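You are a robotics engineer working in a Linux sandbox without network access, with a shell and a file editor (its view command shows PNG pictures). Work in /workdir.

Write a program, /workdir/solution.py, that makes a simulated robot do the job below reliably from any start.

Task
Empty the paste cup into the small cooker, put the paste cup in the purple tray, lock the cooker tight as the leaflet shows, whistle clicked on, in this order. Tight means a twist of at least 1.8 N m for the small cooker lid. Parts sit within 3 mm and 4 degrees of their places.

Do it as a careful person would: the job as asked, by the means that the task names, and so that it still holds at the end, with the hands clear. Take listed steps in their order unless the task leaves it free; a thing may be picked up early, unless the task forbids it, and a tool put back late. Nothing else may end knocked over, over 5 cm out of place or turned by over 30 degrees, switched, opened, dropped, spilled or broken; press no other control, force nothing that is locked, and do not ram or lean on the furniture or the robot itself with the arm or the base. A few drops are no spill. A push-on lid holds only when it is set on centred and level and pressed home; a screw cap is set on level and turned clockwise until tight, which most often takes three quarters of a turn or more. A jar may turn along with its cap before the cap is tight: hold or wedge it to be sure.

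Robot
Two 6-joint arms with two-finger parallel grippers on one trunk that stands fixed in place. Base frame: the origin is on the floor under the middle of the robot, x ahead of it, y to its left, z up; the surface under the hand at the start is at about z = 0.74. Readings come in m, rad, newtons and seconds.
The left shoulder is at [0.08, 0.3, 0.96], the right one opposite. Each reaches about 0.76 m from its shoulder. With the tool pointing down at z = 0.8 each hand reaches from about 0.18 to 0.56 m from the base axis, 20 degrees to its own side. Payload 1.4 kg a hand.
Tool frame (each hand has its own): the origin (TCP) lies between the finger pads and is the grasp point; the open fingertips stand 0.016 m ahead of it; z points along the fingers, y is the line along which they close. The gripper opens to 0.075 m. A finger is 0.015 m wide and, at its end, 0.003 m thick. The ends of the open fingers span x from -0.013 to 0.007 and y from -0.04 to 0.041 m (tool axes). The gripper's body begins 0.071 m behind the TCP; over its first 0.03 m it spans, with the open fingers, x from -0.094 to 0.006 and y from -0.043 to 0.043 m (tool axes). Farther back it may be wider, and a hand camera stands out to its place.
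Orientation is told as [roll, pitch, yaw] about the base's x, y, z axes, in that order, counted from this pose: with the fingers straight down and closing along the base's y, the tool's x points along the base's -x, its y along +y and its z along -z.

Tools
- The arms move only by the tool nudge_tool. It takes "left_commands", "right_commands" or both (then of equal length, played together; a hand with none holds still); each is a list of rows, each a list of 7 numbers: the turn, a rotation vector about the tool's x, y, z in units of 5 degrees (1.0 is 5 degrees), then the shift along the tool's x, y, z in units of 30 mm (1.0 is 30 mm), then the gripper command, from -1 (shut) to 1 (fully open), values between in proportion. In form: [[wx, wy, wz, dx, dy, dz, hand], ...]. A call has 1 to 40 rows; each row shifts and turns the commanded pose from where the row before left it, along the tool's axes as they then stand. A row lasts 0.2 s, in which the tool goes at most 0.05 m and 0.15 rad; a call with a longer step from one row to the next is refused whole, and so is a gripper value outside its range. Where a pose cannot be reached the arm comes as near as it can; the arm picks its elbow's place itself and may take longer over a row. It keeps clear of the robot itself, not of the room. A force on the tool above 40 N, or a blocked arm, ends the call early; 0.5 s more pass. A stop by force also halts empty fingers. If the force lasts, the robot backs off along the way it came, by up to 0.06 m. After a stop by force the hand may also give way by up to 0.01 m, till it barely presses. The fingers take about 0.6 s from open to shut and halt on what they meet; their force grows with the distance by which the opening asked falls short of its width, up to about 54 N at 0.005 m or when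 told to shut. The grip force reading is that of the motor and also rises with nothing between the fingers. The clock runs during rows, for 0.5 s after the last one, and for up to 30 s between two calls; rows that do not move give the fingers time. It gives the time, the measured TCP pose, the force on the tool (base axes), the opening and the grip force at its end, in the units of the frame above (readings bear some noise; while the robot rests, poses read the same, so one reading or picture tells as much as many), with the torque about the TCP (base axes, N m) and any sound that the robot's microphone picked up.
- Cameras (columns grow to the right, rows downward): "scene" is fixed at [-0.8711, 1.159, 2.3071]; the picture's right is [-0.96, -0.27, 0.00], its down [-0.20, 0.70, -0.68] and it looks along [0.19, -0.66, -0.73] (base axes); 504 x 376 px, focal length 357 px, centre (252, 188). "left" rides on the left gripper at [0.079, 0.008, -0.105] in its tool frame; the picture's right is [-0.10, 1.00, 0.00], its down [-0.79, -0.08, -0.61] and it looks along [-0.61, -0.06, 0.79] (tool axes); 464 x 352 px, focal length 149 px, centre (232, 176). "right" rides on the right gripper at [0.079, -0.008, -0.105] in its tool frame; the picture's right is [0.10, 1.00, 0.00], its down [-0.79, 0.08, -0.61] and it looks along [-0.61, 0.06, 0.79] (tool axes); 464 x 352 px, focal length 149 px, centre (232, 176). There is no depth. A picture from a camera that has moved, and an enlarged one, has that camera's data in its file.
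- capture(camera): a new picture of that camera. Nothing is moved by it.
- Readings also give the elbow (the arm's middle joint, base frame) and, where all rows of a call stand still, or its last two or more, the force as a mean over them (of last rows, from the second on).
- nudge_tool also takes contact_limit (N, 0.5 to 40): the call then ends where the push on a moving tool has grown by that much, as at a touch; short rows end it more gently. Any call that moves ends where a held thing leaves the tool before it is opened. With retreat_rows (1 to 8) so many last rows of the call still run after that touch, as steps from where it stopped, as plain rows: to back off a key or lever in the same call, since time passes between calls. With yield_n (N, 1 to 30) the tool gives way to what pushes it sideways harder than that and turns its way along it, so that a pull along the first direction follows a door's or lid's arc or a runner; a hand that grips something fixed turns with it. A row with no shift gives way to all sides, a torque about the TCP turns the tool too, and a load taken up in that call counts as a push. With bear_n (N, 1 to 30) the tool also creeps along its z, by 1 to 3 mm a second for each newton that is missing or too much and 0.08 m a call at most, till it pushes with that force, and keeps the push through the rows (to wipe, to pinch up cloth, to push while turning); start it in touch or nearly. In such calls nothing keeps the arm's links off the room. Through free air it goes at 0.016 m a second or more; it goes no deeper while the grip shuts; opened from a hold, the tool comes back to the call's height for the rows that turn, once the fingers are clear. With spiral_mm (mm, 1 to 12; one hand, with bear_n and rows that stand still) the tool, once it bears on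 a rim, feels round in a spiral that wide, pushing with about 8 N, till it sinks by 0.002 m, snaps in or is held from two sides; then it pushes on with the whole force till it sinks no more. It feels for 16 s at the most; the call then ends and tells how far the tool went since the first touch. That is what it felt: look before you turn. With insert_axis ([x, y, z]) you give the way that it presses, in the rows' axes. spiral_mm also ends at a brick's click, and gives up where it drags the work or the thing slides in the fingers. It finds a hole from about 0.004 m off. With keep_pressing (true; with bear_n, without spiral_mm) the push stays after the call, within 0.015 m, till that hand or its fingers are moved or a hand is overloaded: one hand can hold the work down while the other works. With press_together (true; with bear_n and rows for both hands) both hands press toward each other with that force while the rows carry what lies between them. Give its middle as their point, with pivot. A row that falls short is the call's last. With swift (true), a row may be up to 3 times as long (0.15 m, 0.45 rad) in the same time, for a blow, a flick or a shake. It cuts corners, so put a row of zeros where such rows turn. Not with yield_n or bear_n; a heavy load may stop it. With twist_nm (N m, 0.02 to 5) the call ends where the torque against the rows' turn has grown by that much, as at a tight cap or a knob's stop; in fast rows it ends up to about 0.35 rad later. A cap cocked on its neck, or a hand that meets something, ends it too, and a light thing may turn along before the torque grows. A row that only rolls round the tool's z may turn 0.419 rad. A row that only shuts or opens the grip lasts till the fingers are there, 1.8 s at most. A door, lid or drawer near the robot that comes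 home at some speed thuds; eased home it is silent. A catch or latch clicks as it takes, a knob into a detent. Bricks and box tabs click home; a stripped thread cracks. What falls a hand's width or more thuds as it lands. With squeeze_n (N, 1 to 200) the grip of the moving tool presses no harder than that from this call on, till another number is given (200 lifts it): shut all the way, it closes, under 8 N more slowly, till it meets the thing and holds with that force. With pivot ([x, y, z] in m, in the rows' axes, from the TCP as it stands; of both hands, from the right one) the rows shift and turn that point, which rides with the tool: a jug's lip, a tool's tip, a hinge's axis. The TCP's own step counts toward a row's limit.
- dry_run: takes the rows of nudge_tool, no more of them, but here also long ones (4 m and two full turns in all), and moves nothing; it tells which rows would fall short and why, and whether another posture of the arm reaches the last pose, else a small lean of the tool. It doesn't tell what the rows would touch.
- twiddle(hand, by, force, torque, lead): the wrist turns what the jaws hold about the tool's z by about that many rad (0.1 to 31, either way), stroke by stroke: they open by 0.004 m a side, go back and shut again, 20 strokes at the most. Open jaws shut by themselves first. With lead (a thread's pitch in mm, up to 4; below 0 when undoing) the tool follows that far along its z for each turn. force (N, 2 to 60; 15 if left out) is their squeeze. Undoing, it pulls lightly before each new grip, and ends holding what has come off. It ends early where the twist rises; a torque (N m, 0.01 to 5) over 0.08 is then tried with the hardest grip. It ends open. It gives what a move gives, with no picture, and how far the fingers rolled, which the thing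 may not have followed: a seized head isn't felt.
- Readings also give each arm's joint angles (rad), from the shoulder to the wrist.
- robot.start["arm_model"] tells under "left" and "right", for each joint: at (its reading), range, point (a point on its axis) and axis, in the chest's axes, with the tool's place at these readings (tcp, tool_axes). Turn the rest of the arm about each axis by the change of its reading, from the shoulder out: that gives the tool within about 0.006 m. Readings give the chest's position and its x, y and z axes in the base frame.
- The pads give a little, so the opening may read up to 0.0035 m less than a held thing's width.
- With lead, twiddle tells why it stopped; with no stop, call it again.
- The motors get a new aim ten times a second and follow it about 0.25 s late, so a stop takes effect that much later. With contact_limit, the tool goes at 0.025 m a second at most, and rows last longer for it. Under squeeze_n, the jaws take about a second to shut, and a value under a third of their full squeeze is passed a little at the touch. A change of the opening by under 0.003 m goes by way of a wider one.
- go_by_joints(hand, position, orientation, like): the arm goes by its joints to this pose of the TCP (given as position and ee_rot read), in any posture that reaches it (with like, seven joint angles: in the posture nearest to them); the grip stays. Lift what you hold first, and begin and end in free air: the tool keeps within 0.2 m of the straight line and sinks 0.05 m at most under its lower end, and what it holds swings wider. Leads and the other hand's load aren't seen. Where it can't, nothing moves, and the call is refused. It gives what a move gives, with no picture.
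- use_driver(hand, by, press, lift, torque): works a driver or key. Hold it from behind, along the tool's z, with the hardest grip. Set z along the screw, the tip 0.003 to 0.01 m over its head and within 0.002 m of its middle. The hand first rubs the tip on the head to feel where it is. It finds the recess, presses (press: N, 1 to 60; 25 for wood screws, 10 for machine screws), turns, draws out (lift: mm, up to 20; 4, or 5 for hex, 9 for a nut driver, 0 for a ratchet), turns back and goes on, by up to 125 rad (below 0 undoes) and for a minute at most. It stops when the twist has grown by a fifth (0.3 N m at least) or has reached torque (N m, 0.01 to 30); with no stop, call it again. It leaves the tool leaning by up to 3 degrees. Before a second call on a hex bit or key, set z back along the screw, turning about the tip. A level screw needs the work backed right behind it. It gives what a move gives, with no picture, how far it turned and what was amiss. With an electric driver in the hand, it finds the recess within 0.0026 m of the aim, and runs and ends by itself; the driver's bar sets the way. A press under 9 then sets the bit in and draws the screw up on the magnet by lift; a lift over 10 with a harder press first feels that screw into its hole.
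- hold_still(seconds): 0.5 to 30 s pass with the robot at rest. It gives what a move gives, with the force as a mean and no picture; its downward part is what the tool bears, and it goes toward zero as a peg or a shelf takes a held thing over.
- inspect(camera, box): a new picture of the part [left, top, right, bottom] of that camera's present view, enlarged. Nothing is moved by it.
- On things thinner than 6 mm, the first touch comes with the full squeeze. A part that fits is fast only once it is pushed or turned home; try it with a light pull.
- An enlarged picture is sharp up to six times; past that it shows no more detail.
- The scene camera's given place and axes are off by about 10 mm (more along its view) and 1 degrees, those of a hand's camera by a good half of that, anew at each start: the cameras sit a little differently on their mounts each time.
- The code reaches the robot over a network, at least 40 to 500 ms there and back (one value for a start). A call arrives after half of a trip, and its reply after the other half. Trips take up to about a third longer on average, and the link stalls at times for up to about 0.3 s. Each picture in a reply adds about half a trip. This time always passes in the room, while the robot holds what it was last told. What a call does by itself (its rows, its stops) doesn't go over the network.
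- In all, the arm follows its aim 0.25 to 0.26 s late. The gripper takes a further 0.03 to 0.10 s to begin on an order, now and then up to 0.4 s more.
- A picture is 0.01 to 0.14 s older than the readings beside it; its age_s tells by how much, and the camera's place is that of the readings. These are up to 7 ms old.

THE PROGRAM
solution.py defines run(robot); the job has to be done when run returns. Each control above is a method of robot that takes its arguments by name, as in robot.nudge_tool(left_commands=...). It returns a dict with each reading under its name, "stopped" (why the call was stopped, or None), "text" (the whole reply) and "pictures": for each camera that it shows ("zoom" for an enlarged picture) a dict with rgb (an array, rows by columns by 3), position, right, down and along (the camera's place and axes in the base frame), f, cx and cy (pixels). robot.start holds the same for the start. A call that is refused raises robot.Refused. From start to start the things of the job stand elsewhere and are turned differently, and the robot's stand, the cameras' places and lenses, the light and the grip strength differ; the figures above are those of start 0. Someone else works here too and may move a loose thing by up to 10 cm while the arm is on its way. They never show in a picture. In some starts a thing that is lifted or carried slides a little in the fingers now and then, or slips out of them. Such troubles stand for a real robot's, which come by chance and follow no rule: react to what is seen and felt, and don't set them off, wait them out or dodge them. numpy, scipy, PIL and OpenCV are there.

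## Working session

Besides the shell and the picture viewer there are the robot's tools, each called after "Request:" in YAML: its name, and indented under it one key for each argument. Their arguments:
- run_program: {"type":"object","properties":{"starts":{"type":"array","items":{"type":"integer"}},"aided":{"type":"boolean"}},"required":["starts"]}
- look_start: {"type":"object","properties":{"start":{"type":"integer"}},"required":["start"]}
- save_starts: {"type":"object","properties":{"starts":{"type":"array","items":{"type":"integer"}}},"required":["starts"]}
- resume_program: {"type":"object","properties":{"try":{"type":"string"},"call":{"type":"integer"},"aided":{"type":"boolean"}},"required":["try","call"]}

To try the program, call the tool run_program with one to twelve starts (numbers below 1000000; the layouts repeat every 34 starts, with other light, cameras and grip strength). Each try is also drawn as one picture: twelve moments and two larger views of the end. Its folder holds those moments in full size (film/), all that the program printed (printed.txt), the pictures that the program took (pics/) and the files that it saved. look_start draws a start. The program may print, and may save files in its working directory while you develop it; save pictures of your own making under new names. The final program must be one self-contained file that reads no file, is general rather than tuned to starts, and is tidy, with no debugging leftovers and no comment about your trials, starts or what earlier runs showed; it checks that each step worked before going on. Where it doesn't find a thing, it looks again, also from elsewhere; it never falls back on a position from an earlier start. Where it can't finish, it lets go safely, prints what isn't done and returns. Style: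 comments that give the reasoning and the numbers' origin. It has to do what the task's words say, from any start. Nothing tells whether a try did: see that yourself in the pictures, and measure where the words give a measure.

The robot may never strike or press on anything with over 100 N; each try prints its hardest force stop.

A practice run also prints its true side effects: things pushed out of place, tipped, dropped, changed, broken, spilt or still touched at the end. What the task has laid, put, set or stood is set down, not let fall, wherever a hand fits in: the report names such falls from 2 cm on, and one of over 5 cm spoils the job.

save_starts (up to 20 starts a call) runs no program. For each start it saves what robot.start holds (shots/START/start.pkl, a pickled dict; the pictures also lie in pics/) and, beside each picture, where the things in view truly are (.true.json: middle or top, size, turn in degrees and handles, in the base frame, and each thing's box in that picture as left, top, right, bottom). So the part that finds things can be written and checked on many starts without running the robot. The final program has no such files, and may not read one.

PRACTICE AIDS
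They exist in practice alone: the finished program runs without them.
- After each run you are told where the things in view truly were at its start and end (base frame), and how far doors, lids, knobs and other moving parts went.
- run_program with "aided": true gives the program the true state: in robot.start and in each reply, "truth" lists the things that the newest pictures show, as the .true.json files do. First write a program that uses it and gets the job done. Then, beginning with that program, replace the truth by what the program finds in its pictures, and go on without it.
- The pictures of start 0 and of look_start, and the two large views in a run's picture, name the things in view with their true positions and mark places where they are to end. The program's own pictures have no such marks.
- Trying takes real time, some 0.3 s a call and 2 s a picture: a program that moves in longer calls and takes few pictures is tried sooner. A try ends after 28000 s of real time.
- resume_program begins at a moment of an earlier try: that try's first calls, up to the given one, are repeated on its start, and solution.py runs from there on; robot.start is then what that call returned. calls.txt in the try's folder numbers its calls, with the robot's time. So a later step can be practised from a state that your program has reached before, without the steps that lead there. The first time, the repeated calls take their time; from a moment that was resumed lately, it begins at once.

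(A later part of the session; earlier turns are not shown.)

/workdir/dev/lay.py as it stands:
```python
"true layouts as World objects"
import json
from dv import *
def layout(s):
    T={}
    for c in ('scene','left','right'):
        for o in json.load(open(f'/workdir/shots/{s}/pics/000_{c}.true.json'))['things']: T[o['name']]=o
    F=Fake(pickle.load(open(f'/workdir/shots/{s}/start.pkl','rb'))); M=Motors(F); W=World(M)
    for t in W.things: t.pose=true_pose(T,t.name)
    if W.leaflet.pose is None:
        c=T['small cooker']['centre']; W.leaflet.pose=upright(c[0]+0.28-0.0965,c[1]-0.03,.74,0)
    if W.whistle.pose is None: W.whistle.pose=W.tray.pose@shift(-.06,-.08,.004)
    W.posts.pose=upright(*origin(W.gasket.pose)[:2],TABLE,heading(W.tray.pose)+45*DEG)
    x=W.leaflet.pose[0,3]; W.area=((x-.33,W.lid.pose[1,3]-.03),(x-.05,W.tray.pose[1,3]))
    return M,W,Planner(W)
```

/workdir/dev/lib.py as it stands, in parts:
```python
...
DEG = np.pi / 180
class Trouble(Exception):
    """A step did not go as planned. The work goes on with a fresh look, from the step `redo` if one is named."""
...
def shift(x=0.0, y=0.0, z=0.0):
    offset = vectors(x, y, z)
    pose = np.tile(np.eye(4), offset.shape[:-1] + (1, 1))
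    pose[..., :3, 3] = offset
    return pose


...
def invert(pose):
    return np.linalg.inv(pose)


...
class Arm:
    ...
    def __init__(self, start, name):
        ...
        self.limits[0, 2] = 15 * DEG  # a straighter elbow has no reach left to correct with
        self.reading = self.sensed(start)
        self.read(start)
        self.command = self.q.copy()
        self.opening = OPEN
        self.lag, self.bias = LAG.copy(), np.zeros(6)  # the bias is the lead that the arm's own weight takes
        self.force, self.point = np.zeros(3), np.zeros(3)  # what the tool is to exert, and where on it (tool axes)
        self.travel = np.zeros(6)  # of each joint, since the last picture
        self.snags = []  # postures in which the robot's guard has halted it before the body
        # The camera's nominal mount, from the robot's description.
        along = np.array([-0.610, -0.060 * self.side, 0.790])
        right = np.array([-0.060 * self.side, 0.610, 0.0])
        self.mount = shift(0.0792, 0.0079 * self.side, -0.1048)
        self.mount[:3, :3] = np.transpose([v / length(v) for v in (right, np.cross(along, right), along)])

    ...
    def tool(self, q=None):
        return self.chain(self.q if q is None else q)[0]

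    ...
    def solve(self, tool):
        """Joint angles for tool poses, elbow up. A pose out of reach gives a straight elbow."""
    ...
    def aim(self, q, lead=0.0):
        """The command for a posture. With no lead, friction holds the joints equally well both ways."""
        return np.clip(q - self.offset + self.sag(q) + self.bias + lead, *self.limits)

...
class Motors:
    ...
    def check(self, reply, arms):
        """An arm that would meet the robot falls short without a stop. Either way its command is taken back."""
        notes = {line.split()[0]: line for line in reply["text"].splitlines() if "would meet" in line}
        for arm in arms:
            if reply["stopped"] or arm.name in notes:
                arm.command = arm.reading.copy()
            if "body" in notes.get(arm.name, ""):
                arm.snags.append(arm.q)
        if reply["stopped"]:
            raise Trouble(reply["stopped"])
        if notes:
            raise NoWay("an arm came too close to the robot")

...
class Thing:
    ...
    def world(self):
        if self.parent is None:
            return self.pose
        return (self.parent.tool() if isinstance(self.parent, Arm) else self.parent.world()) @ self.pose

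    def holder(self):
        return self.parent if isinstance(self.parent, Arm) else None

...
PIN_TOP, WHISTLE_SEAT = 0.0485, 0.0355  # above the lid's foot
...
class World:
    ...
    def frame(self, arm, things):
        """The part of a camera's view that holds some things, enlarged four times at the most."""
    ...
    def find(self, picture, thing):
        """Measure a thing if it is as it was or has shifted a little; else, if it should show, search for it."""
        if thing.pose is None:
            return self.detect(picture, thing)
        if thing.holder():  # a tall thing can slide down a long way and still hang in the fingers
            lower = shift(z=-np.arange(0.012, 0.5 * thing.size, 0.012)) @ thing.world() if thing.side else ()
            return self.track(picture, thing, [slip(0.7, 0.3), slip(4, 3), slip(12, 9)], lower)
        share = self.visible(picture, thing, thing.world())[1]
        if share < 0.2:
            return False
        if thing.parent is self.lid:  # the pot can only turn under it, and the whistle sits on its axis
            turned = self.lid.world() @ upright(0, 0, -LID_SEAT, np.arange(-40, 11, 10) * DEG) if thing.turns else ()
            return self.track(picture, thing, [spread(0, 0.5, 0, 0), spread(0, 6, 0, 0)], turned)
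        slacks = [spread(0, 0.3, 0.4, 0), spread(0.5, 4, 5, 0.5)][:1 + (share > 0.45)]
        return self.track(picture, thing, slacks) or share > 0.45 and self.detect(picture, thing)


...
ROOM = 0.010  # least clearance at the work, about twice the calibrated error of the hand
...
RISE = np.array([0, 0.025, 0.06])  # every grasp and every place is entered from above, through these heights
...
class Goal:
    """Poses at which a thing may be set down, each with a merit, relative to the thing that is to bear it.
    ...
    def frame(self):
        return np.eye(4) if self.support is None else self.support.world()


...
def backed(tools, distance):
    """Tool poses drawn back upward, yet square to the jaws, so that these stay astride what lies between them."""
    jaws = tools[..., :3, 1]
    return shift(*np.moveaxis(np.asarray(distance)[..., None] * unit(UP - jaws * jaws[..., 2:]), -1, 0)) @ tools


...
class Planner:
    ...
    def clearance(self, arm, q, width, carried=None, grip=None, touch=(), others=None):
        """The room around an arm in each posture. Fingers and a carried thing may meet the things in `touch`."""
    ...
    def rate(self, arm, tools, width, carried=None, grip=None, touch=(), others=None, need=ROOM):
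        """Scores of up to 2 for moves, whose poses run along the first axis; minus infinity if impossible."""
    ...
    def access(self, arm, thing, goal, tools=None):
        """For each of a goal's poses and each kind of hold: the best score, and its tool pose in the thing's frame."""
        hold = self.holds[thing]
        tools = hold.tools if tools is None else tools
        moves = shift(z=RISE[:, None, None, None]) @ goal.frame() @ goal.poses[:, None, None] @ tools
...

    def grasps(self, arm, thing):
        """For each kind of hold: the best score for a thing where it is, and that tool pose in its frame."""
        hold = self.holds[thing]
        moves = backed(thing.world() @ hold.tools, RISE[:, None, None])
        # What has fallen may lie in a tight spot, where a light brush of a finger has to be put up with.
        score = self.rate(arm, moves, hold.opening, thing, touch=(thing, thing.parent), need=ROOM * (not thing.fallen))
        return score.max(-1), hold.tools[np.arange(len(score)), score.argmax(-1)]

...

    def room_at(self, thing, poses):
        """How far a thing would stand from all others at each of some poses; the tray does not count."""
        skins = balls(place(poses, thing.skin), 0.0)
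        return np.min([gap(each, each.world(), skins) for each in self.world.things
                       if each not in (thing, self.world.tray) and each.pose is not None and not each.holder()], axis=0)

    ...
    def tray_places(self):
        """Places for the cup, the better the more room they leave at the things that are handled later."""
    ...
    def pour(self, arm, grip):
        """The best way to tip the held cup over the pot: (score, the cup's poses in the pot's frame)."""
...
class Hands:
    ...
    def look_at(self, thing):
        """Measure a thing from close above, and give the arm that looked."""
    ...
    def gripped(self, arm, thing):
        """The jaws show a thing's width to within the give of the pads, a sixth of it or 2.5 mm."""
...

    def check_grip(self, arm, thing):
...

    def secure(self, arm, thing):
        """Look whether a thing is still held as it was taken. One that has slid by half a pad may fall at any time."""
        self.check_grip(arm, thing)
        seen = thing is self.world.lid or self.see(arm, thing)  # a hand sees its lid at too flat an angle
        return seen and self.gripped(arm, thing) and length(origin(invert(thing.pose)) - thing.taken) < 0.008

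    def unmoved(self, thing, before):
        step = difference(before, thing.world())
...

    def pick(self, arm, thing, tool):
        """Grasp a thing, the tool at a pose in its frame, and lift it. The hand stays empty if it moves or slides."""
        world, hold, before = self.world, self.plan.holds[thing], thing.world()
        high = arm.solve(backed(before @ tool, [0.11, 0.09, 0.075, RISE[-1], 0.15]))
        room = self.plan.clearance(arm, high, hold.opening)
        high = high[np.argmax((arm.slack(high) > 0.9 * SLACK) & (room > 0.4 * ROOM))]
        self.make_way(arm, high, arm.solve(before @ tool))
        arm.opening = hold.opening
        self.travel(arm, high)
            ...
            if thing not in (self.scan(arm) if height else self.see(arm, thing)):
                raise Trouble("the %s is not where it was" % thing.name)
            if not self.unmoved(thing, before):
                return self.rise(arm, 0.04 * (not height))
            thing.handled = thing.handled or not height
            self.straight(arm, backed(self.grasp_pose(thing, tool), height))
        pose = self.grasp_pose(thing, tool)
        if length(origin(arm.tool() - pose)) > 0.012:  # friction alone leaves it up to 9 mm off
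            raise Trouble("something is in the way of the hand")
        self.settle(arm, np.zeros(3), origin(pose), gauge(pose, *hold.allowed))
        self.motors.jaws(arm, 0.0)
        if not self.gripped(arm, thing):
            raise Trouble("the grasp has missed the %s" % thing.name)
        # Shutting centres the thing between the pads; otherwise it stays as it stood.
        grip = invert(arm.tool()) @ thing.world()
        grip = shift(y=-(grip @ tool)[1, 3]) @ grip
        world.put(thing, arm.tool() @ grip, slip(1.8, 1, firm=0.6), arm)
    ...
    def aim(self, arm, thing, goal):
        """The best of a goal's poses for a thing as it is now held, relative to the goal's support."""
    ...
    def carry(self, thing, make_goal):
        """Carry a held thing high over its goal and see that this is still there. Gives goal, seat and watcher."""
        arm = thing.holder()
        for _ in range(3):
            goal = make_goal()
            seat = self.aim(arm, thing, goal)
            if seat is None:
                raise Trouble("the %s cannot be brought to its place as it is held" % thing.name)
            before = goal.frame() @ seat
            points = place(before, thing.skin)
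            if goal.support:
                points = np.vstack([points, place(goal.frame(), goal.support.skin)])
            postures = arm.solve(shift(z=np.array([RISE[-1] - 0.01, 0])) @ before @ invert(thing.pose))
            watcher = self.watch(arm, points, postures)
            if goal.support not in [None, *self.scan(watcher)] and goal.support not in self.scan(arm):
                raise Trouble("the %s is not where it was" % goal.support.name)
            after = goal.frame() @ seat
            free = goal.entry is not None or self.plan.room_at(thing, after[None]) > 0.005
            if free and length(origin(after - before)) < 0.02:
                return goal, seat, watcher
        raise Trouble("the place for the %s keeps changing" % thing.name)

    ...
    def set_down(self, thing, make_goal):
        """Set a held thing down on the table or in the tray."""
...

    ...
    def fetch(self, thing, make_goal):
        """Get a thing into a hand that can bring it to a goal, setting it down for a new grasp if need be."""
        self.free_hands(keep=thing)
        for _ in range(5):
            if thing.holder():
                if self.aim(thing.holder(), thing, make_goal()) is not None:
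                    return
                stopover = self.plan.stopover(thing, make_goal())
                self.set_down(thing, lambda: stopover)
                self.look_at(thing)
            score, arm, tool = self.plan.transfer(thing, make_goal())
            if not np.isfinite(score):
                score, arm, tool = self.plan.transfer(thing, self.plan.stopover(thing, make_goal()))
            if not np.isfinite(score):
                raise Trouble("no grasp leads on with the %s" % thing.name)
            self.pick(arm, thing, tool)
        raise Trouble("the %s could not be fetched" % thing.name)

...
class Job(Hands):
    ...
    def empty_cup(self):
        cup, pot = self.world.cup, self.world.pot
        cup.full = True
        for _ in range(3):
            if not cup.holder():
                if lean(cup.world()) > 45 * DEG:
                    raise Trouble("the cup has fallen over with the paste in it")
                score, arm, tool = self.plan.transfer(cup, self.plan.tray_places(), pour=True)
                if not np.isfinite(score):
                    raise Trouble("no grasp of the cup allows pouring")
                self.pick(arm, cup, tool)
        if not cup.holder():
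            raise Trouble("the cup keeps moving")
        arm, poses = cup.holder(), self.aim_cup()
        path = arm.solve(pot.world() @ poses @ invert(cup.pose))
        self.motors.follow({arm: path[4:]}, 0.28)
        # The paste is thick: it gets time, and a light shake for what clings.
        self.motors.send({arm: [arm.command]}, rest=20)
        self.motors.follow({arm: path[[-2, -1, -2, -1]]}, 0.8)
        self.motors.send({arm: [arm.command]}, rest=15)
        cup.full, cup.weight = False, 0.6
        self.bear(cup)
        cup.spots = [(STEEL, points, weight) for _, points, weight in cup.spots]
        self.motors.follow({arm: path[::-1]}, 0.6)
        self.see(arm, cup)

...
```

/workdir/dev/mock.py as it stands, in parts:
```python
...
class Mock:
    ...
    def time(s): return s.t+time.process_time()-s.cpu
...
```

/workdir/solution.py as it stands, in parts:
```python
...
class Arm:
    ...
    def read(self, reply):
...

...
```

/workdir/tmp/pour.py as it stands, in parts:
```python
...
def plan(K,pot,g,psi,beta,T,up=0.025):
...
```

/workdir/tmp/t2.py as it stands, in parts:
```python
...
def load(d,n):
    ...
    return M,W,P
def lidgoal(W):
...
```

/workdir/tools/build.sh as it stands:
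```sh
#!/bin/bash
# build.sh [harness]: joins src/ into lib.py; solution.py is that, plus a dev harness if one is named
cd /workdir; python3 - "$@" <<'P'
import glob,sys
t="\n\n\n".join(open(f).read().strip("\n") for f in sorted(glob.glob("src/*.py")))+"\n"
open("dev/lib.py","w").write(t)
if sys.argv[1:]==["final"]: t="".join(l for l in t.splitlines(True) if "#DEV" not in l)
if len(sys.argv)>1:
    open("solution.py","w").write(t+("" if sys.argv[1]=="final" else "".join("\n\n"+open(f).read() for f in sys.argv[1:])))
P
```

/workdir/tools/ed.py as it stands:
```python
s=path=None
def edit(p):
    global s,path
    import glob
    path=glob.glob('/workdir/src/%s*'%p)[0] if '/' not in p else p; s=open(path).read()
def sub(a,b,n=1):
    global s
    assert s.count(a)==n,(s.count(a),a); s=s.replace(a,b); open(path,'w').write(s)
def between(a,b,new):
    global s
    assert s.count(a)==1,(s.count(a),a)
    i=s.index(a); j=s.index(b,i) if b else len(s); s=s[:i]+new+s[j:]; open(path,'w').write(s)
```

```bash
cd /workdir; PYTHONPATH=tools python3 - <<'P'
from ed import *
edit('50')
between('''    def grasps(self, arm, thing):''','''    def room_at''','''    def grasps(self, arm, thing, need):
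        """For each kind of hold: the best score for a thing where it is, and that tool pose in its frame."""
        hold = self.holds[thing]
        moves = backed(thing.world() @ hold.tools, RISE[:, None, None])
        score = self.rate(arm, moves, hold.opening, thing, touch=(thing, thing.parent), need=need)
        return score.max(-1), hold.tools[np.arange(len(score)), score.argmax(-1)]

    def transfer(self, thing, *make_goals):
        """The best arm, and its tool pose in a thing's frame, to take the thing to the first goal that allows it.

        What has fallen or been moved may lie in a tight spot. Then less room has to do, down to a brush of a finger.
        """
        hold = self.holds[thing]
        for need, make_goal in itertools.product((ROOM, ROOM / 2, 0), make_goals):
            goal, best = None, (-np.inf,)
            for arm in self.arms:
                score, tools = self.grasps(arm, thing, need)
                for kind in np.flatnonzero(np.isfinite(score)):
                    goal = goal or make_goal()
                    end = self.access(arm, thing, goal, hold.tools[kind][None])[0].max(initial=-np.inf)
                    if thing.full:  # a cup that cannot go straight on to the tray will be set down for the other arm
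                        end = self.pour(arm, invert(tools[kind]))[0] + max(0.5 * end, -0.3)
                    if score[kind] + hold.merit[kind] + end > best[0]:
                        best = score[kind] + hold.merit[kind] + end, arm, tools[kind]
            if np.isfinite(best[0]):
                return best[1:]
        raise Trouble("no grasp leads on with the %s" % thing.name)

''')
edit('60')
between('''            if thing.holder():
                if self.aim(''','''        raise Trouble("the %s could not be fetched"''','''            arm = thing.holder()
            if arm:
                if self.gripped(arm, thing) and self.aim(arm, thing, make_goal()) is not None:
                    return
                stopover = self.plan.stopover(thing, make_goal())
                self.set_down(thing, lambda: stopover)
                self.look_at(thing)
            self.pick(thing, *self.plan.transfer(thing, make_goal, lambda: self.plan.stopover(thing, make_goal())))
''')
sub('def pick(self, arm, thing, tool):','def pick(self, thing, arm, tool):')
sub('''            raise Trouble("something is in the way of the hand")''','''            arm.snags.append(arm.q)
            raise Trouble("something is in the way of the hand")''')
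sub('''            self.check_grip(arm, thing)
            if looks:
''','''            self.check_grip(arm, thing)
            if exact and not self.gripped(arm, thing):
                raise Trouble("the %s has slid in the fingers" % thing.name)
            if looks:
''')
edit('20')
sub("# postures in which the robot's guard has halted it before the body","# postures in which it was halted by something unforeseen, or by the robot's own guard")
edit('70')
sub('''                score, arm, tool = self.plan.transfer(cup, self.plan.tray_places(), pour=True)
                if not np.isfinite(score):
                    raise Trouble("no grasp of the cup allows pouring")
                self.pick(arm, cup, tool)
''','''                self.pick(cup, *self.plan.transfer(cup, self.plan.tray_places))
''')
P
awk 'length>120 && !/#DEV/' src/*.py; tools/build.sh; grep -n "transfer\|grasps(" dev/*.py | grep -v lib.py | cut -c1-120
cat > tmp/t5.py <<'P'
from t2 import *
M,W,P=load('043_start31',123); t=W.whistle
L=pickle.load(open('/workdir/runs/043_start31/log.pkl','rb')); mv=dict(L['moves'])
goal=lambda:Goal(W.lid, shift(z=PIN_TOP - 0.005)[None], entry=0.005)
for i in range(4):
    t0=time.time(); a,tool=P.transfer(t,goal,lambda:P.stopover(t,goal())); T=t.world()@tool; q=a.solve(backed(T,RISE))
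    print(a.name,'tilt %.0f yaw %.0f room %.0f'%(np.arccos(-T[2,2])/DEG,np.arctan2(T[1,2],T[0,2])/DEG,P.clearance(a,q,.048,t,None,(t,)).min()*1e3),'%.0fs'%(time.time()-t0))
    a.snags.append(a.solve(shift(z=.015)@T))
for d,n in (('043_start33',101),('043_start0',103),('043_start7',66)):
    M,W,P=load(d,n); t=W.lid
    if d!='043_start7': W.cup.pose=None
    t0=time.time(); a,tool=P.transfer(t,lambda:lidgoal(W),lambda:P.stopover(t,lidgoal(W))); print(d,a.name,np.round(tool[:3,2],2),'%.0fs'%(time.time()-t0))
P
cd tmp; OMP_NUM_THREADS=1 python3 t5.py
```

```text
dev/t_plan_lying.py:15:    s,arm,tool=P.transfer(t,goal); how='direct'
dev/t_plan_lying.py:17:        so=P.stopover(t,goal); s,arm,tool=P.transfer(t,so); how='via(%d up,%d lying)'%((lean(so.p
dev/t_plan_lying.py:18:    g=[np.isfinite(P.grasps(a,t)[0]).astype(int) for a in M.arms]
left tilt 40 yaw -90 room 11 13s
left tilt 40 yaw -80 room 10 13s
left tilt 40 yaw -60 room 9 13s
left tilt 40 yaw -70 room 9 13s
043_start33 right [-0.34  0.   -0.94] 0s
043_start0 right [-0.34  0.   -0.94] 0s
043_start7 right [-0.34  0.   -0.94] 0s
```

```bash
cd /workdir; for d in runs/0[34]*_*; do [ -f $d/say.txt ] || continue; grep -q "left the tool\|has left the hand\|INSECURE" $d/say.txt || continue; awk -v d=${d#runs/} '/ (pick|carry|lower|empty_cup|set_down|release|recover) /{last=$3" "$4" "$5} /TROUBLE.*(left the tool|left the hand)|INSECURE/{print d,"|",last,"|",substr($0,1,70)} / LOST /{if(p)print "      ",$0; p=0} /TROUBLE.*(left the)/{p=1}' $d/say.txt; done; ls -d runs/0[34]*_* | cut -c6-8 | uniq -c | tr '\n' ' '
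```

```text
030_start1 | pick left gasket |  69 193.5     TROUBLE the arm was stopped: stopped in row 10 (left han
030_start5 | carry whistle  | 128 273.9     TROUBLE the arm was stopped: stopped in row 11 (left han
030_start5 | recover   | 196 406.4    TROUBLE the arm was stopped: stopped in row 34 (left hand
030_start6 | pick left gasket |  51 130.9     TROUBLE the arm was stopped: stopped in row 11 (left han
030_start9 | recover   | 100 231.1    TROUBLE the arm was stopped: stopped in row 1 (right hand
031_start10 | carry lid  | 164 382.4     TROUBLE the arm was stopped: stopped in row 12 (left han
       164 382.4 LOST lid (0.522,-0.036,0.910)
031_start4 | pick right cup |  29  88.6   TROUBLE the arm was stopped: stopped in row 33 (right hand
        29  88.6 LOST cup (0.506,-0.084,0.871)
031_start5 | pick right lid |  81 197.3     TROUBLE the arm was stopped: stopped in row 10 (right ha
        81 197.3 LOST lid (0.539,-0.614,0.820)
031_start5 | pick right lid | 102 256.9     TROUBLE the arm was stopped: stopped in row 10 (right ha
       102 256.9 LOST lid (0.544,-0.616,0.820)
038_start15 | pick left cup |  18  44.1   INSECURE cup (-2.0,-0.8,57.3) w56.0
038_start15 | carry cup  |  19  47.1       TROUBLE stopped in row 1 (left hand): the held thing l
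        19  47.1 LOST cup (0.428,-0.161,0.745)
038_start15 | pick left gasket |  70 205.1     TROUBLE stopped in row 9 (left hand): the held thing lef
        70 205.1 LOST gasket (0.471,0.306,0.813)
038_start15 | lower lid goal:pot | 121 340.1  TROUBLE the lid has left the hand
       121 340.1 LOST lid (0.557,-0.033,0.838)
038_start16 | pick right gasket |  54 155.6     TROUBLE stopped in row 9 (right hand): the held thing le
        54 155.6 LOST gasket (0.502,0.107,0.800)
038_start16 | carry whistle  | 217 525.3     TROUBLE stopped in row 11 (right hand): the held thing l
       217 525.3 LOST whistle (0.562,-0.056,0.901)
041_start15 | pick left gasket |  60 170.1     TROUBLE stopped in row 10 (left hand): the held thing le
        60 170.1 LOST gasket (0.470,0.304,0.817)
041_start25 | pick right cup |  14  33.9   INSECURE cup (10.9,-0.2,-7.7) w53.0
041_start27 | carry lid  |  93 233.8     TROUBLE stopped in row 13 (right hand): the held thing l
        93 233.8 LOST lid (0.592,-0.289,0.950)
042_start31 | pick left gasket |  14  22.6   INSECURE gasket (-11.7,2.3,-0.4) w5.9
043_start0 | pick right gasket |  14  24.5   INSECURE gasket (-2.2,-7.7,0.2) w6.0
043_start10 | pick left gasket |  15  24.5   INSECURE gasket (-8.0,-2.0,-0.1) w6.3
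043_start30 | pick right lid | 104 257.4     TROUBLE stopped in row 12 (right hand): the held thing l
       104 257.4 LOST lid (0.493,-0.159,0.929)
043_start32 | pick right lid |  66 163.2     TROUBLE stopped in row 10 (right hand): the held thing l
        66 163.2 LOST lid (0.504,-0.069,0.910)
043_start4 | pick left whistle | 133 271.2     TROUBLE stopped in row 10 (left hand): the held thing le
       133 271.2 LOST whistle (0.491,0.337,0.805)
      8 030       8 031       1 032       1 033       1 034       1 035       1 036       1 037       8 038       1 039       1 040      12 041       8 042       8 043 
```

```bash
cd /workdir; sed -n '/empty_cup/,$p' runs/031_start4/say.txt | cut -c1-160 | grep -vE " (tray|gasket|whistle|lid) s" | head -50; ls runs/031_start4/v0[2-4]*.jpg | tr '\n' ' '
```

```text
  9  15.9 empty_cup
  9  15.9  pick right cup 
 10  24.4   travel r (0.383,-0.292,0.896) t53 miss(0.4,0.1,-0.4,0.7,-0.8,0.4)
 11  24.4   + r pot s0.8 at(0.5087,-0.1307,0.7399)y151.3 l0.1 err(2.9,3.3,-0.1)y1.3 0.65/0.24 0.89/0.71 !2
 11  24.4   + r cup s0.9 at(0.3815,-0.2903,0.7406) l0.9 err(3.5,4.7,0.6) 0.84/0.87 !2
 12  28.7   straight r to(0.382,-0.290,0.843) miss(-3.4,-0.4,-3.2) rot(-0.2,0.4,0.5)
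 13  28.7   + r cup s1.0 at(0.3816,-0.2907,0.7409) l0.5 err(3.6,4.3,0.9) 0.80/0.42 !2
 14  31.9   straight r to(0.382,-0.291,0.788) miss(-2.4,0.9,-1.7) rot(-0.2,0.3,-0.2)
 14  31.9   settled (-0.8,0.7,-0.4)
 15  33.3   jaws r 0 -> 52.9
 16  36.6   straight r to(0.380,-0.290,0.847) miss(-0.1,-0.1,0.7) rot(0.0,-0.0,-0.1)
 17  36.6   MISS r cup s0.4 at(0.3809,-0.2896,0.8016) l0.4 err(7.9,5.4,31.6) 0.33/0.24 !5
 18  41.1  travel l (0.299,0.480,1.081) t20 miss(0.1,-0.1,-0.2,0.1,0.0,-0.2)
 19  48.6  travel r (0.493,-0.096,0.909) t53 miss(-0.3,-0.7,0.5,-0.0,1.0,-0.6)
 20  53.4  travel l (0.564,0.107,1.004) t44 miss(0.1,-0.1,-0.0,0.2,0.2,-0.0)
 22  56.4  + r cup s0.4 at(0.4887,-0.0691,0.8743) l28.4 tilt28 mid(11.1,-15.7,21.1) 0.65/0.24 !4
 23  56.4  + l pot s0.8 at(0.5101,-0.1319,0.7398)y151.1 l0.1 err(4.3,2.1,-0.2)y1.1 0.74/0.50 0.98/1.05 !6
    TEXT right joints allow a turn about the tool's z of: [0.873, -3.316]
    TEXT stopped in row 33 (right hand): the held thing left the tool; the commanded pose is now the measured one
 29  88.6   TROUBLE the arm was stopped: stopped in row 33 (right hand): the held thing left the tool; the commanded pose is now the measured one
 29  88.6 LOST cup (0.506,-0.084,0.871)
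 29  88.6 recover  
 30  92.7  travel l (0.291,0.481,1.090) t19 miss(0.7,0.0,-2.6,2.9,0.8,0.2)
 31  96.6  travel r (0.302,-0.480,1.079) t20 miss(-0.4,0.3,0.1,-0.4,1.1,-0.1)
 31  96.6  search 
 32 100.5   travel r (0.476,-0.088,0.973) t15 miss(0.1,-0.6,1.1,-1.0,0.4,0.3)
 33 100.5   + r pot s0.9 at(0.5096,-0.1313,0.7398)y151.6 l0.0 err(3.9,2.7,-0.2)y1.6 0.93/0.72 0.76/0.76 !5
 33 100.5    detect cup False 0.07,0.22,0 0.28,0.43,0 0.21,0.25,88 0.19,0.19,88 0.19,0.33,88 0.47,0.57,88 0.30,0.11,88 0.00,0.05,8
 34 108.8   travel r (0.455,-0.109,0.930) t5 miss(-0.2,0.7,-0.0,0.7,0.7,-0.7)
 35 108.8   + r pot s0.8 at(0.5092,-0.1315,0.7399)y151.3 l0.1 err(3.4,2.5,-0.1)y1.3 0.98/0.75 0.88/0.91 !4
 35 108.8    detect cup False 0.00,0.34,0 0.26,0.40,0 0.28,0.24,88 0.12,0.06,88 0.35,0.83,88 0.00,0.06,88 0.06,0.30,88 0.46,0.64,8
 36 116.8   travel r (0.381,-0.072,0.974) t15 miss(-0.3,-0.0,-0.2,0.1,0.2,0.4)
 37 116.8   + r pot s0.9 at(0.5149,-0.1305,0.7400)y151.0 l0.1 err(9.1,3.5,0.0)y1.0 0.93/0.82 0.98/0.73 !2
 37 116.8    detect cup False 0.26,0.35,0 0.00,0.40,0 0.07,0.23,0 0.00,-0.04,88 0.00,0.13,88 0.00,0.08,88 0.10,0.25,88 0.16,0.21,8
 38 122.9   travel r (0.504,-0.181,0.971) t15 miss(-0.2,-0.2,0.7,-0.6,-0.0,0.1)
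 39 122.9   + r pot s0.9 at(0.5095,-0.1310,0.7398)y151.8 l0.1 err(3.7,3.0,-0.2)y1.8 0.99/0.84 0.93/0.81 !2
 39 122.9    detect cup False 0.14,0.40,0 0.16,0.40,0 0.00,0.23,88 0.17,0.21,88 0.12,0.38,88 0.17,0.45,88 0.41,0.59,88 0.00,0.14,8
 40 129.6   travel r (0.328,-0.302,1.080) t19 miss(-0.7,-0.3,0.2,0.3,0.5,-0.6)
 41 129.6   + r pot s1.0 at(0.5090,-0.1321,0.7400)y151.3 l0.1 err(3.3,1.9,0.0)y1.3 0.87/0.66 0.93/0.92 !6
 41 129.6    detect cup False 0.12,0.43,0 0.54,0.73,0 0.14,0.12,0 0.20,0.34,88 0.15,0.10,88 0.15,0.25,88 0.22,0.36,88 0.00,0.13,88
 42 136.3   travel l (0.327,0.299,1.080) t19 miss(-0.1,-0.1,-0.0,0.6,0.3,-1.0)
 43 136.3   + l pot s0.8 at(0.5083,-0.1323,0.7400)y151.0 l0.2 err(2.6,1.7,-0.0)y1.0 0.79/0.57 0.87/0.97 !1
 43 136.3    detect cup True 0.07,0.15,0 0.18,0.32,0 0.29,0.25,88 0.20,0.21,88 0.24,0.22,88 0.17,0.13,88 0.16,0.08,88 0.20,0.17,8 l103
 43 136.3   + l cup s0.5 at(0.4146,-0.0632,0.7648) l103.5 tilt88 mid(1.6,-9.5,-9.3) 0.76/0.50 !10
 43 136.3  look_at cup
 44 145.9   travel r (0.426,-0.037,0.907) t5 miss(0.2,0.2,-1.3,-0.0,0.3,0.2)
 45 145.9   + r pot s0.5 at(0.5091,-0.1321,0.7402)y151.0 l0.2 err(3.3,1.9,0.2)y1.0 0.87/0.92 1.00/1.07 !6
 46 145.9   detect cup False 0.30,0.70,0 0.00,0.22,88
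 46 145.9   TROUBLE the cup is not where it was
 46 145.9 recover  
runs/031_start4/v022.jpg runs/031_start4/v023.jpg runs/031_start4/v033.jpg runs/031_start4/v035.jpg runs/031_start4/v037.jpg runs/031_start4/v039.jpg runs/031_start4/v041.jpg runs/031_start4/v043.jpg runs/031_start4/v045.jpg 
```

```bash
cd /workdir; ls -d runs/03[89]_* runs/04[01]_* | sed 's/runs\///' | tr '\n' ' '; export OMP_NUM_THREADS=1 OPENBLAS_NUM_THREADS=1; (python3 dev/mock.py 1 3 9 22 > tmp/a.txt 2>&1; python3 dev/mock.py -xwhistle 0 5 >> tmp/a.txt 2>&1) & (python3 dev/mock.py -d 40 41 42 43 44 > tmp/b.txt 2>&1; python3 dev/mock.py -xcup 2 7 >> tmp/b.txt 2>&1); wait; echo; cut -c1-260 tmp/a.txt tmp/b.txt
```

```text
038_start10 038_start11 038_start13 038_start15 038_start16 038_start17 038_start18 038_start19 039_start15 040_start10 041_start15 041_start17 041_start19 041_start20 041_start21 041_start23 041_start24 041_start25 041_start26 041_start27 041_start28 041_start29 
1 t446 c171 p58 C33 C55 g2.2 L100 l3.3/25.2 w1.5  | OK 
3 t535 c192 p66 C32 C54 g0.9 L99 l3.7/26.5 W154 w3.7  | OK 
9 t494 c181 p65 C32 G55 g0.2 l2.6/26.7 W142 w2.3  | OK 
22 t493 c174 p60 C32 G55 g0.9 L97 l1.8/26.3 w1.7 {130: -6} | OK 
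0 t424 c165 p62 C32 g0.7 l3.1/26.2 fell(0.61,-0.29,116)  | left the tool. no grasp leads on with the whistle. no grasp leads on with the whistle. no grasp leads on with the whistle. no grasp leads on with the whistle. no grasp leads on with the whistle. Not do
5 t521 c186 p66 C32 g0.6 l2.7/25.7 fell(0.54,0.03,-40) w@121 W_151 w@78 w1.4  | left the tool. no grasp leads on with the whistle. OK 
40 t451 c171 p61 moved gasket t68 C32 g0.8 L94 l2.9/26.2 w2.3 {123: -1} | the gasket is not where it was. OK 
41 t358 c135 p46 C31 g1.6 moved lid t137 l2.9/26.4 w1.8  | the lid is not where it was. OK 
42 t440 c165 p55 moved cup t12 C47 g0.7 L90 l3.1/26.2 w2.1  | the grasp has missed the cup. OK 
43 t484 c176 p61 moved gasket t73 C32 G56 g0.8 l2.5/26.3 W138 w2.5  | OK 
44 t403 c151 p52 C31 g1.0 moved lid t149 L83 l2.8/26.7 w1.1  | OK 
2 t359 c128 p43 C31 g0.5 l1.5/26.1 w2.5 {84: -15, 86: -2} | OK 
7 t353 c136 p47 C32 g1.2 l1.6/26.2 w1.9  | OK 
```

```bash
cd /workdir; rm -rf old/src_k; cp -r src old/src_k; tools/build.sh dev/rec.py dev/h_trace.py; python3 -c "import ast;ast.parse(open('solution.py').read())"; df -h /workdir | tail -1; cat dev/summary.py | head -30
```

```text
/dev/vda        252G  7.8G   74G  10% /
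import pickle, numpy as np, glob, re, sys
for d in sorted(glob.glob('/workdir/runs/'+sys.argv[1]+'_*'),key=lambda d:int(d.split('start')[1])):
    S=open(d+'/say.txt').read().splitlines(); L=pickle.load(open(d+'/log.pkl','rb')); T=L['log'][-1]['truth']; o=''
    if 'red-topped whistle' in T:
        w,l=T['red-topped whistle'],T['small cooker lid']; a=np.radians(l['yaw'])
        o='whistle z%.3f off%.1f t%d'%(w['centre'][2],np.hypot(*(np.array(w['centre'][:2])-l['centre'][:2]+.0625*np.array([np.cos(a),np.sin(a)])))*1e3,w['tilt'])
    lid=' '.join(('T' if 'True' in l else 'F')+l.split('tilt ')[1].split()[0] for l in S if re.search('SEATED \w+ lid',l))
    sq=' '.join(l.split('SQUEEZED ')[1] for l in S if 'SQUEEZED' in l)
    print(d.split('_')[-1],o,'| lid',lid,'|',sq,'| whistle lowers',sum('lower whistle goal:lid' in l for l in S),'| picks',''.join(l.split()[4][0] for l in S if ' pick ' in l),'|',sum('INSECURE' in l for l in S),'insec |',S[-1].split(' {')[0],S[-1].split('}')[-1])
```

Request:
run_program:
  starts: [98,99,100,101,69,71,77,90,82,80,70,73]
  aided: true

```text
start 98: the program ran to its end; ended at 334 s after 156 calls; force stops 0; side effects: none; picture: runs/044_start98/film.png
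truly, at the start (base frame, m): paste cup middle [0.379, -0.274, 0.776], turned -89.0 degrees; small cooker middle [0.459, -0.107, 0.794], turned 150.0 degrees; kanji tray top [0.45, 0.262, 0.744], turned 72.0 degrees; gasket middle [0.397, 0.279, 0.757], turned 72.0 degrees; small cooker lid middle [0.459, -0.415, 0.765], turned 180.0 degrees; red-topped whistle middle [0.512, 0.179, 0.759], turned -108.0 degrees; purple tray middle [0.45, 0.262, 0.747], turned 72.0 degrees; leaflet middle [0.737, -0.135, 0.873], turned -90.0 degrees
truly, at the end (base frame, m): paste cup middle [0.576, 0.282, 0.78], turned -16.0 degrees; small cooker middle [0.457, -0.107, 0.794], turned 146.0 degrees; kanji tray top [0.45, 0.262, 0.744], turned 72.0 degrees; small cooker lid middle [0.45, -0.104, 0.862], turned 148.0 degrees; purple tray middle [0.45, 0.262, 0.747], turned 72.0 degrees
All steps are done.

start 99: the program ran to its end; ended at 338 s after 155 calls; force stops 0; side effects: none; picture: runs/044_start99/film.png
truly, at the start (base frame, m): paste cup middle [0.437, -0.22, 0.776], turned -101.0 degrees; small cooker middle [0.509, -0.057, 0.794], turned 150.0 degrees; kanji tray top [0.476, 0.295, 0.744], turned -9.0 degrees; gasket middle [0.485, 0.349, 0.757], turned -9.0 degrees; small cooker lid middle [0.496, -0.372, 0.765], turned -175.0 degrees; red-topped whistle middle [0.403, 0.221, 0.759], turned 171.0 degrees; purple tray middle [0.476, 0.295, 0.747], turned -9.0 degrees; leaflet middle [0.787, -0.085, 0.873], turned -90.0 degrees
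truly, at the end (base frame, m): paste cup middle [0.525, 0.18, 0.78], turned -57.0 degrees; small cooker middle [0.51, -0.058, 0.794], turned 138.0 degrees; kanji tray top [0.476, 0.295, 0.744], turned -9.0 degrees; small cooker lid middle [0.503, -0.054, 0.862], turned 140.0 degrees; red-topped whistle middle [0.551, -0.094, 0.889], turned 150.0 degrees; purple tray middle [0.476, 0.295, 0.747], turned -9.0 degrees
All steps are done.

start 100: the program ran to its end; ended at 491 s after 213 calls; force stops 0; side effects: none; picture: runs/044_start100/film.png
truly, at the start (base frame, m): paste cup middle [0.466, -0.221, 0.776], turned -169.0 degrees; small cooker middle [0.548, -0.072, 0.794], turned 3.0 degrees; kanji tray top [0.556, 0.258, 0.744], turned -77.0 degrees; gasket middle [0.609, 0.27, 0.757], turned -77.0 degrees; small cooker lid middle [0.529, -0.492, 0.765], turned 73.0 degrees; red-topped whistle middle [0.46, 0.298, 0.759], turned 103.0 degrees; purple tray middle [0.556, 0.258, 0.747], turned -77.0 degrees
truly, at the end (base frame, m): paste cup middle [0.463, 0.174, 0.78], turned -125.0 degrees; small cooker middle [0.551, -0.073, 0.794], turned -3.0 degrees; kanji tray top [0.556, 0.258, 0.744], turned -77.0 degrees; small cooker lid middle [0.558, -0.074, 0.862], turned -4.0 degrees; red-topped whistle middle [0.46, 0.298, 0.759], turned 103.0 degrees; leaflet middle [0.835, -0.156, 0.873], turned -90.0 degrees; purple tray middle [0.556, 0.258, 0.747], turned -77.0 degrees
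Trouble: the lid is not tight.
Trouble: the lid is not tight.
Trouble: the lid is not tight.
Trouble: the lid turns freely.
Trouble: stopped in row 10 (right hand): the held thing left the tool; the commanded pose is now the measured one.

start 101: the program ran to its end; ended at 620 s after 228 calls; force stops 0; side effects: something was spilt; picture: runs/044_start101/film.png
truly, at the start (base frame, m): paste cup middle [0.402, -0.157, 0.776], turned -7.0 degrees; small cooker middle [0.479, 0.023, 0.794], turned 176.0 degrees; kanji tray top [0.509, 0.32, 0.744], turned -86.0 degrees; gasket middle [0.564, 0.324, 0.757], turned -86.0 degrees; small cooker lid middle [0.483, -0.323, 0.765], turned -176.0 degrees; red-topped whistle middle [0.42, 0.374, 0.759], turned 94.0 degrees; purple tray middle [0.509, 0.32, 0.747], turned -86.0 degrees
truly, at the end (base frame, m): paste cup middle [0.406, 0.25, 0.78], turned 30.0 degrees; small cooker middle [0.48, 0.021, 0.794], turned 163.0 degrees; kanji tray top [0.509, 0.32, 0.744], turned -86.0 degrees; small cooker lid middle [0.472, 0.022, 0.862], turned 164.0 degrees; red-topped whistle middle [0.532, 0.005, 0.889], turned 103.0 degrees; purple tray middle [0.509, 0.32, 0.747], turned -86.0 degrees
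Trouble: stopped in row 10 (left hand): the held thing left the tool; the commanded pose is now the measured one.
Trouble: stopped in row 10 (right hand): the held thing left the tool; the commanded pose is now the measured one.
Trouble: stopped in row 9 (left hand): the held thing left the tool; the commanded pose is now the measured one.
All steps are done.

start 69: the program ran to its end; ended at 557 s after 235 calls; force stops 0; side effects: none; picture: runs/044_start69/film.png
truly, at the start (base frame, m): paste cup middle [0.46, -0.208, 0.776], turned -113.0 degrees; small cooker middle [0.488, -0.067, 0.794], turned 1.0 degrees; kanji tray top [0.471, 0.299, 0.744], turned 178.0 degrees; gasket middle [0.469, 0.244, 0.757], turned 178.0 degrees; small cooker lid middle [0.519, -0.365, 0.765], turned -178.0 degrees; red-topped whistle middle [0.533, 0.382, 0.759], turned -2.0 degrees; purple tray middle [0.471, 0.299, 0.747], turned 178.0 degrees; leaflet middle [0.787, -0.085, 0.873], turned -90.0 degrees
truly, at the end (base frame, m): paste cup middle [0.41, 0.407, 0.78], turned -57.0 degrees; small cooker middle [0.49, -0.073, 0.794], turned -14.0 degrees; kanji tray top [0.471, 0.299, 0.744], turned 178.0 degrees; small cooker lid middle [0.498, -0.075, 0.862], turned -14.0 degrees; purple tray middle [0.471, 0.299, 0.747], turned 178.0 degrees
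Trouble: the lid is not where it was.
Trouble: stopped in row 8 (left hand): the arm was blocked (hand on something outside); the commanded pose is now the measured one.
All steps are done.

start 71: the program ran to its end; ended at 587 s after 249 calls; force stops 0; side effects: none; picture: runs/044_start71/film.png
truly, at the start (base frame, m): paste cup middle [0.408, -0.316, 0.776], turned -90.0 degrees; small cooker middle [0.45, -0.155, 0.794], turned 152.0 degrees; kanji tray top [0.503, 0.22, 0.744], turned -176.0 degrees; gasket middle [0.507, 0.165, 0.757], turned -176.0 degrees; small cooker lid middle [0.434, -0.514, 0.765], turned -26.0 degrees; red-topped whistle middle [0.557, 0.308, 0.759], turned 4.0 degrees; purple tray middle [0.503, 0.22, 0.747], turned -176.0 degrees; leaflet middle [0.737, -0.185, 0.873], turned -90.0 degrees
truly, at the end (base frame, m): paste cup middle [0.429, 0.317, 0.78], turned -22.0 degrees; small cooker middle [0.446, -0.154, 0.794], turned 143.0 degrees; kanji tray top [0.503, 0.22, 0.744], turned -176.0 degrees; small cooker lid middle [0.439, -0.15, 0.862], turned 144.0 degrees; red-topped whistle middle [0.49, -0.187, 0.889], turned -69.0 degrees
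Trouble: stopped in row 10 (left hand): the held thing left the tool; the commanded pose is now the measured one.
All steps are done.

start 77: the program ran to its end; ended at 520 s after 232 calls; force stops 0; side effects: none; picture: runs/044_start77/film.png
truly, at the start (base frame, m): paste cup middle [0.437, -0.315, 0.776], turned -90.0 degrees; small cooker middle [0.509, -0.157, 0.794], turned 150.0 degrees; kanji tray top [0.565, 0.213, 0.744], turned -109.0 degrees; gasket middle [0.617, 0.195, 0.757], turned -109.0 degrees; small cooker lid middle [0.515, -0.448, 0.765], turned 180.0 degrees; red-topped whistle middle [0.503, 0.297, 0.759], turned 71.0 degrees; purple tray middle [0.565, 0.213, 0.747], turned -109.0 degrees; leaflet middle [0.787, -0.185, 0.873], turned -90.0 degrees
truly, at the end (base frame, m): paste cup middle [0.445, 0.19, 0.78], turned -51.0 degrees; small cooker middle [0.509, -0.157, 0.794], turned 145.0 degrees; kanji tray top [0.565, 0.213, 0.744], turned -109.0 degrees; small cooker lid middle [0.502, -0.153, 0.862], turned 146.0 degrees; red-topped whistle middle [0.553, -0.188, 0.889], turned 71.0 degrees
Trouble: stopped in row 11 (left hand): the held thing left the tool; the commanded pose is now the measured one.
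Trouble: something is in the way of the hand.
All steps are done.

start 90: the program ran to its end; ended at 452 s after 190 calls; force stops 0; side effects: none; picture: runs/044_start90/film.png
truly, at the start (base frame, m): paste cup middle [0.444, -0.324, 0.776], turned -104.0 degrees; small cooker middle [0.509, -0.157, 0.794], turned 150.0 degrees; kanji tray top [0.471, 0.212, 0.744], turned -5.0 degrees; gasket middle [0.475, 0.267, 0.757], turned -5.0 degrees; small cooker lid middle [0.499, -0.508, 0.765], turned -4.0 degrees; red-topped whistle middle [0.403, 0.133, 0.759], turned 175.0 degrees; purple tray middle [0.471, 0.212, 0.747], turned -5.0 degrees; leaflet middle [0.787, -0.185, 0.873], turned -90.0 degrees
truly, at the end (base frame, m): paste cup middle [0.527, 0.096, 0.78], turned -59.0 degrees; small cooker middle [0.508, -0.157, 0.794], turned 145.0 degrees; kanji tray top [0.471, 0.212, 0.744], turned -5.0 degrees; small cooker lid middle [0.504, -0.151, 0.862], turned 142.0 degrees; red-topped whistle middle [0.553, -0.189, 0.89], turned 146.0 degrees
All steps are done.

start 82: the program ran to its end; ended at 438 s after 207 calls; force stops 0; side effects: none; picture: runs/044_start82/film.png
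truly, at the start (base frame, m): paste cup middle [0.414, -0.152, 0.776], turned -164.0 degrees; small cooker middle [0.492, 0.029, 0.794], turned -18.0 degrees; kanji tray top [0.524, 0.351, 0.744], turned 175.0 degrees; gasket middle [0.52, 0.296, 0.757], turned 175.0 degrees; small cooker lid middle [0.524, -0.388, 0.765], turned 107.0 degrees; purple tray middle [0.524, 0.351, 0.747], turned 175.0 degrees
truly, at the end (base frame, m): paste cup middle [0.46, 0.461, 0.78], turned -89.0 degrees; small cooker middle [0.496, 0.042, 0.794], turned -9.0 degrees; kanji tray top [0.524, 0.351, 0.744], turned 175.0 degrees; small cooker lid middle [0.503, 0.04, 0.862], turned -9.0 degrees; purple tray middle [0.524, 0.351, 0.747], turned 175.0 degrees
All steps are done.

start 80: the program ran to its end; ended at 352 s after 154 calls; force stops 0; side effects: none; picture: runs/044_start80/film.png
truly, at the start (base frame, m): paste cup middle [0.448, -0.17, 0.776], turned -87.0 degrees; small cooker middle [0.509, -0.007, 0.794], turned 150.0 degrees; gasket middle [0.587, 0.385, 0.757], turned -92.0 degrees; small cooker lid middle [0.481, -0.316, 0.765], turned -176.0 degrees; red-topped whistle middle [0.449, 0.449, 0.759], turned 88.0 degrees; purple tray middle [0.532, 0.387, 0.747], turned -92.0 degrees
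truly, at the end (base frame, m): paste cup middle [0.426, 0.327, 0.78], turned -29.0 degrees; small cooker middle [0.509, -0.009, 0.794], turned 135.0 degrees; kanji tray top [0.533, 0.387, 0.744], turned -92.0 degrees; small cooker lid middle [0.503, -0.004, 0.862], turned 136.0 degrees; purple tray middle [0.533, 0.387, 0.747], turned -92.0 degrees
All steps are done.

start 70: the program ran to its end; ended at 546 s after 222 calls; force stops 0; side effects: none; picture: runs/044_start70/film.png
truly, at the start (base frame, m): paste cup middle [0.444, -0.33, 0.776], turned -97.0 degrees; small cooker middle [0.509, -0.157, 0.794], turned 150.0 degrees; kanji tray top [0.479, 0.125, 0.744], turned 89.0 degrees; gasket middle [0.424, 0.126, 0.757], turned 89.0 degrees; small cooker lid middle [0.52, -0.529, 0.765], turned -172.0 degrees; red-topped whistle middle [0.563, 0.064, 0.759], turned -91.0 degrees; purple tray middle [0.479, 0.125, 0.747], turned 89.0 degrees; leaflet middle [0.787, -0.185, 0.873], turned -90.0 degrees
truly, at the end (base frame, m): paste cup middle [0.586, 0.147, 0.78], turned -60.0 degrees; small cooker middle [0.507, -0.154, 0.794], turned 147.0 degrees; kanji tray top [0.479, 0.125, 0.744], turned 89.0 degrees; small cooker lid middle [0.499, -0.154, 0.862], turned 151.0 degrees; red-topped whistle middle [0.554, -0.184, 0.889], turned -120.0 degrees
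Trouble: stopped in row 10 (right hand): the held thing left the tool; the commanded pose is now the measured one.
Trouble: the lid is not where it was.
Trouble: the lid could not be lined up.
All steps are done.

start 73: the program ran to its end; ended at 394 s after 180 calls; force stops 0; side effects: none; picture: runs/044_start73/film.png
truly, at the start (base frame, m): paste cup middle [0.458, -0.315, 0.776], turned -94.0 degrees; small cooker middle [0.464, -0.131, 0.794], turned 179.0 degrees; kanji tray top [0.533, 0.192, 0.744], turned -173.0 degrees; gasket middle [0.54, 0.138, 0.757], turned -173.0 degrees; small cooker lid middle [0.482, -0.557, 0.765], turned 127.0 degrees; red-topped whistle middle [0.582, 0.284, 0.759], turned 7.0 degrees; purple tray middle [0.533, 0.192, 0.747], turned -173.0 degrees; leaflet middle [0.788, -0.211, 0.873], turned -88.0 degrees
truly, at the end (base frame, m): paste cup middle [0.467, 0.253, 0.78], turned -35.0 degrees; small cooker middle [0.463, -0.133, 0.794], turned 174.0 degrees; kanji tray top [0.533, 0.192, 0.744], turned -173.0 degrees; small cooker lid middle [0.456, -0.134, 0.862], turned 176.0 degrees
All steps are done.
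```

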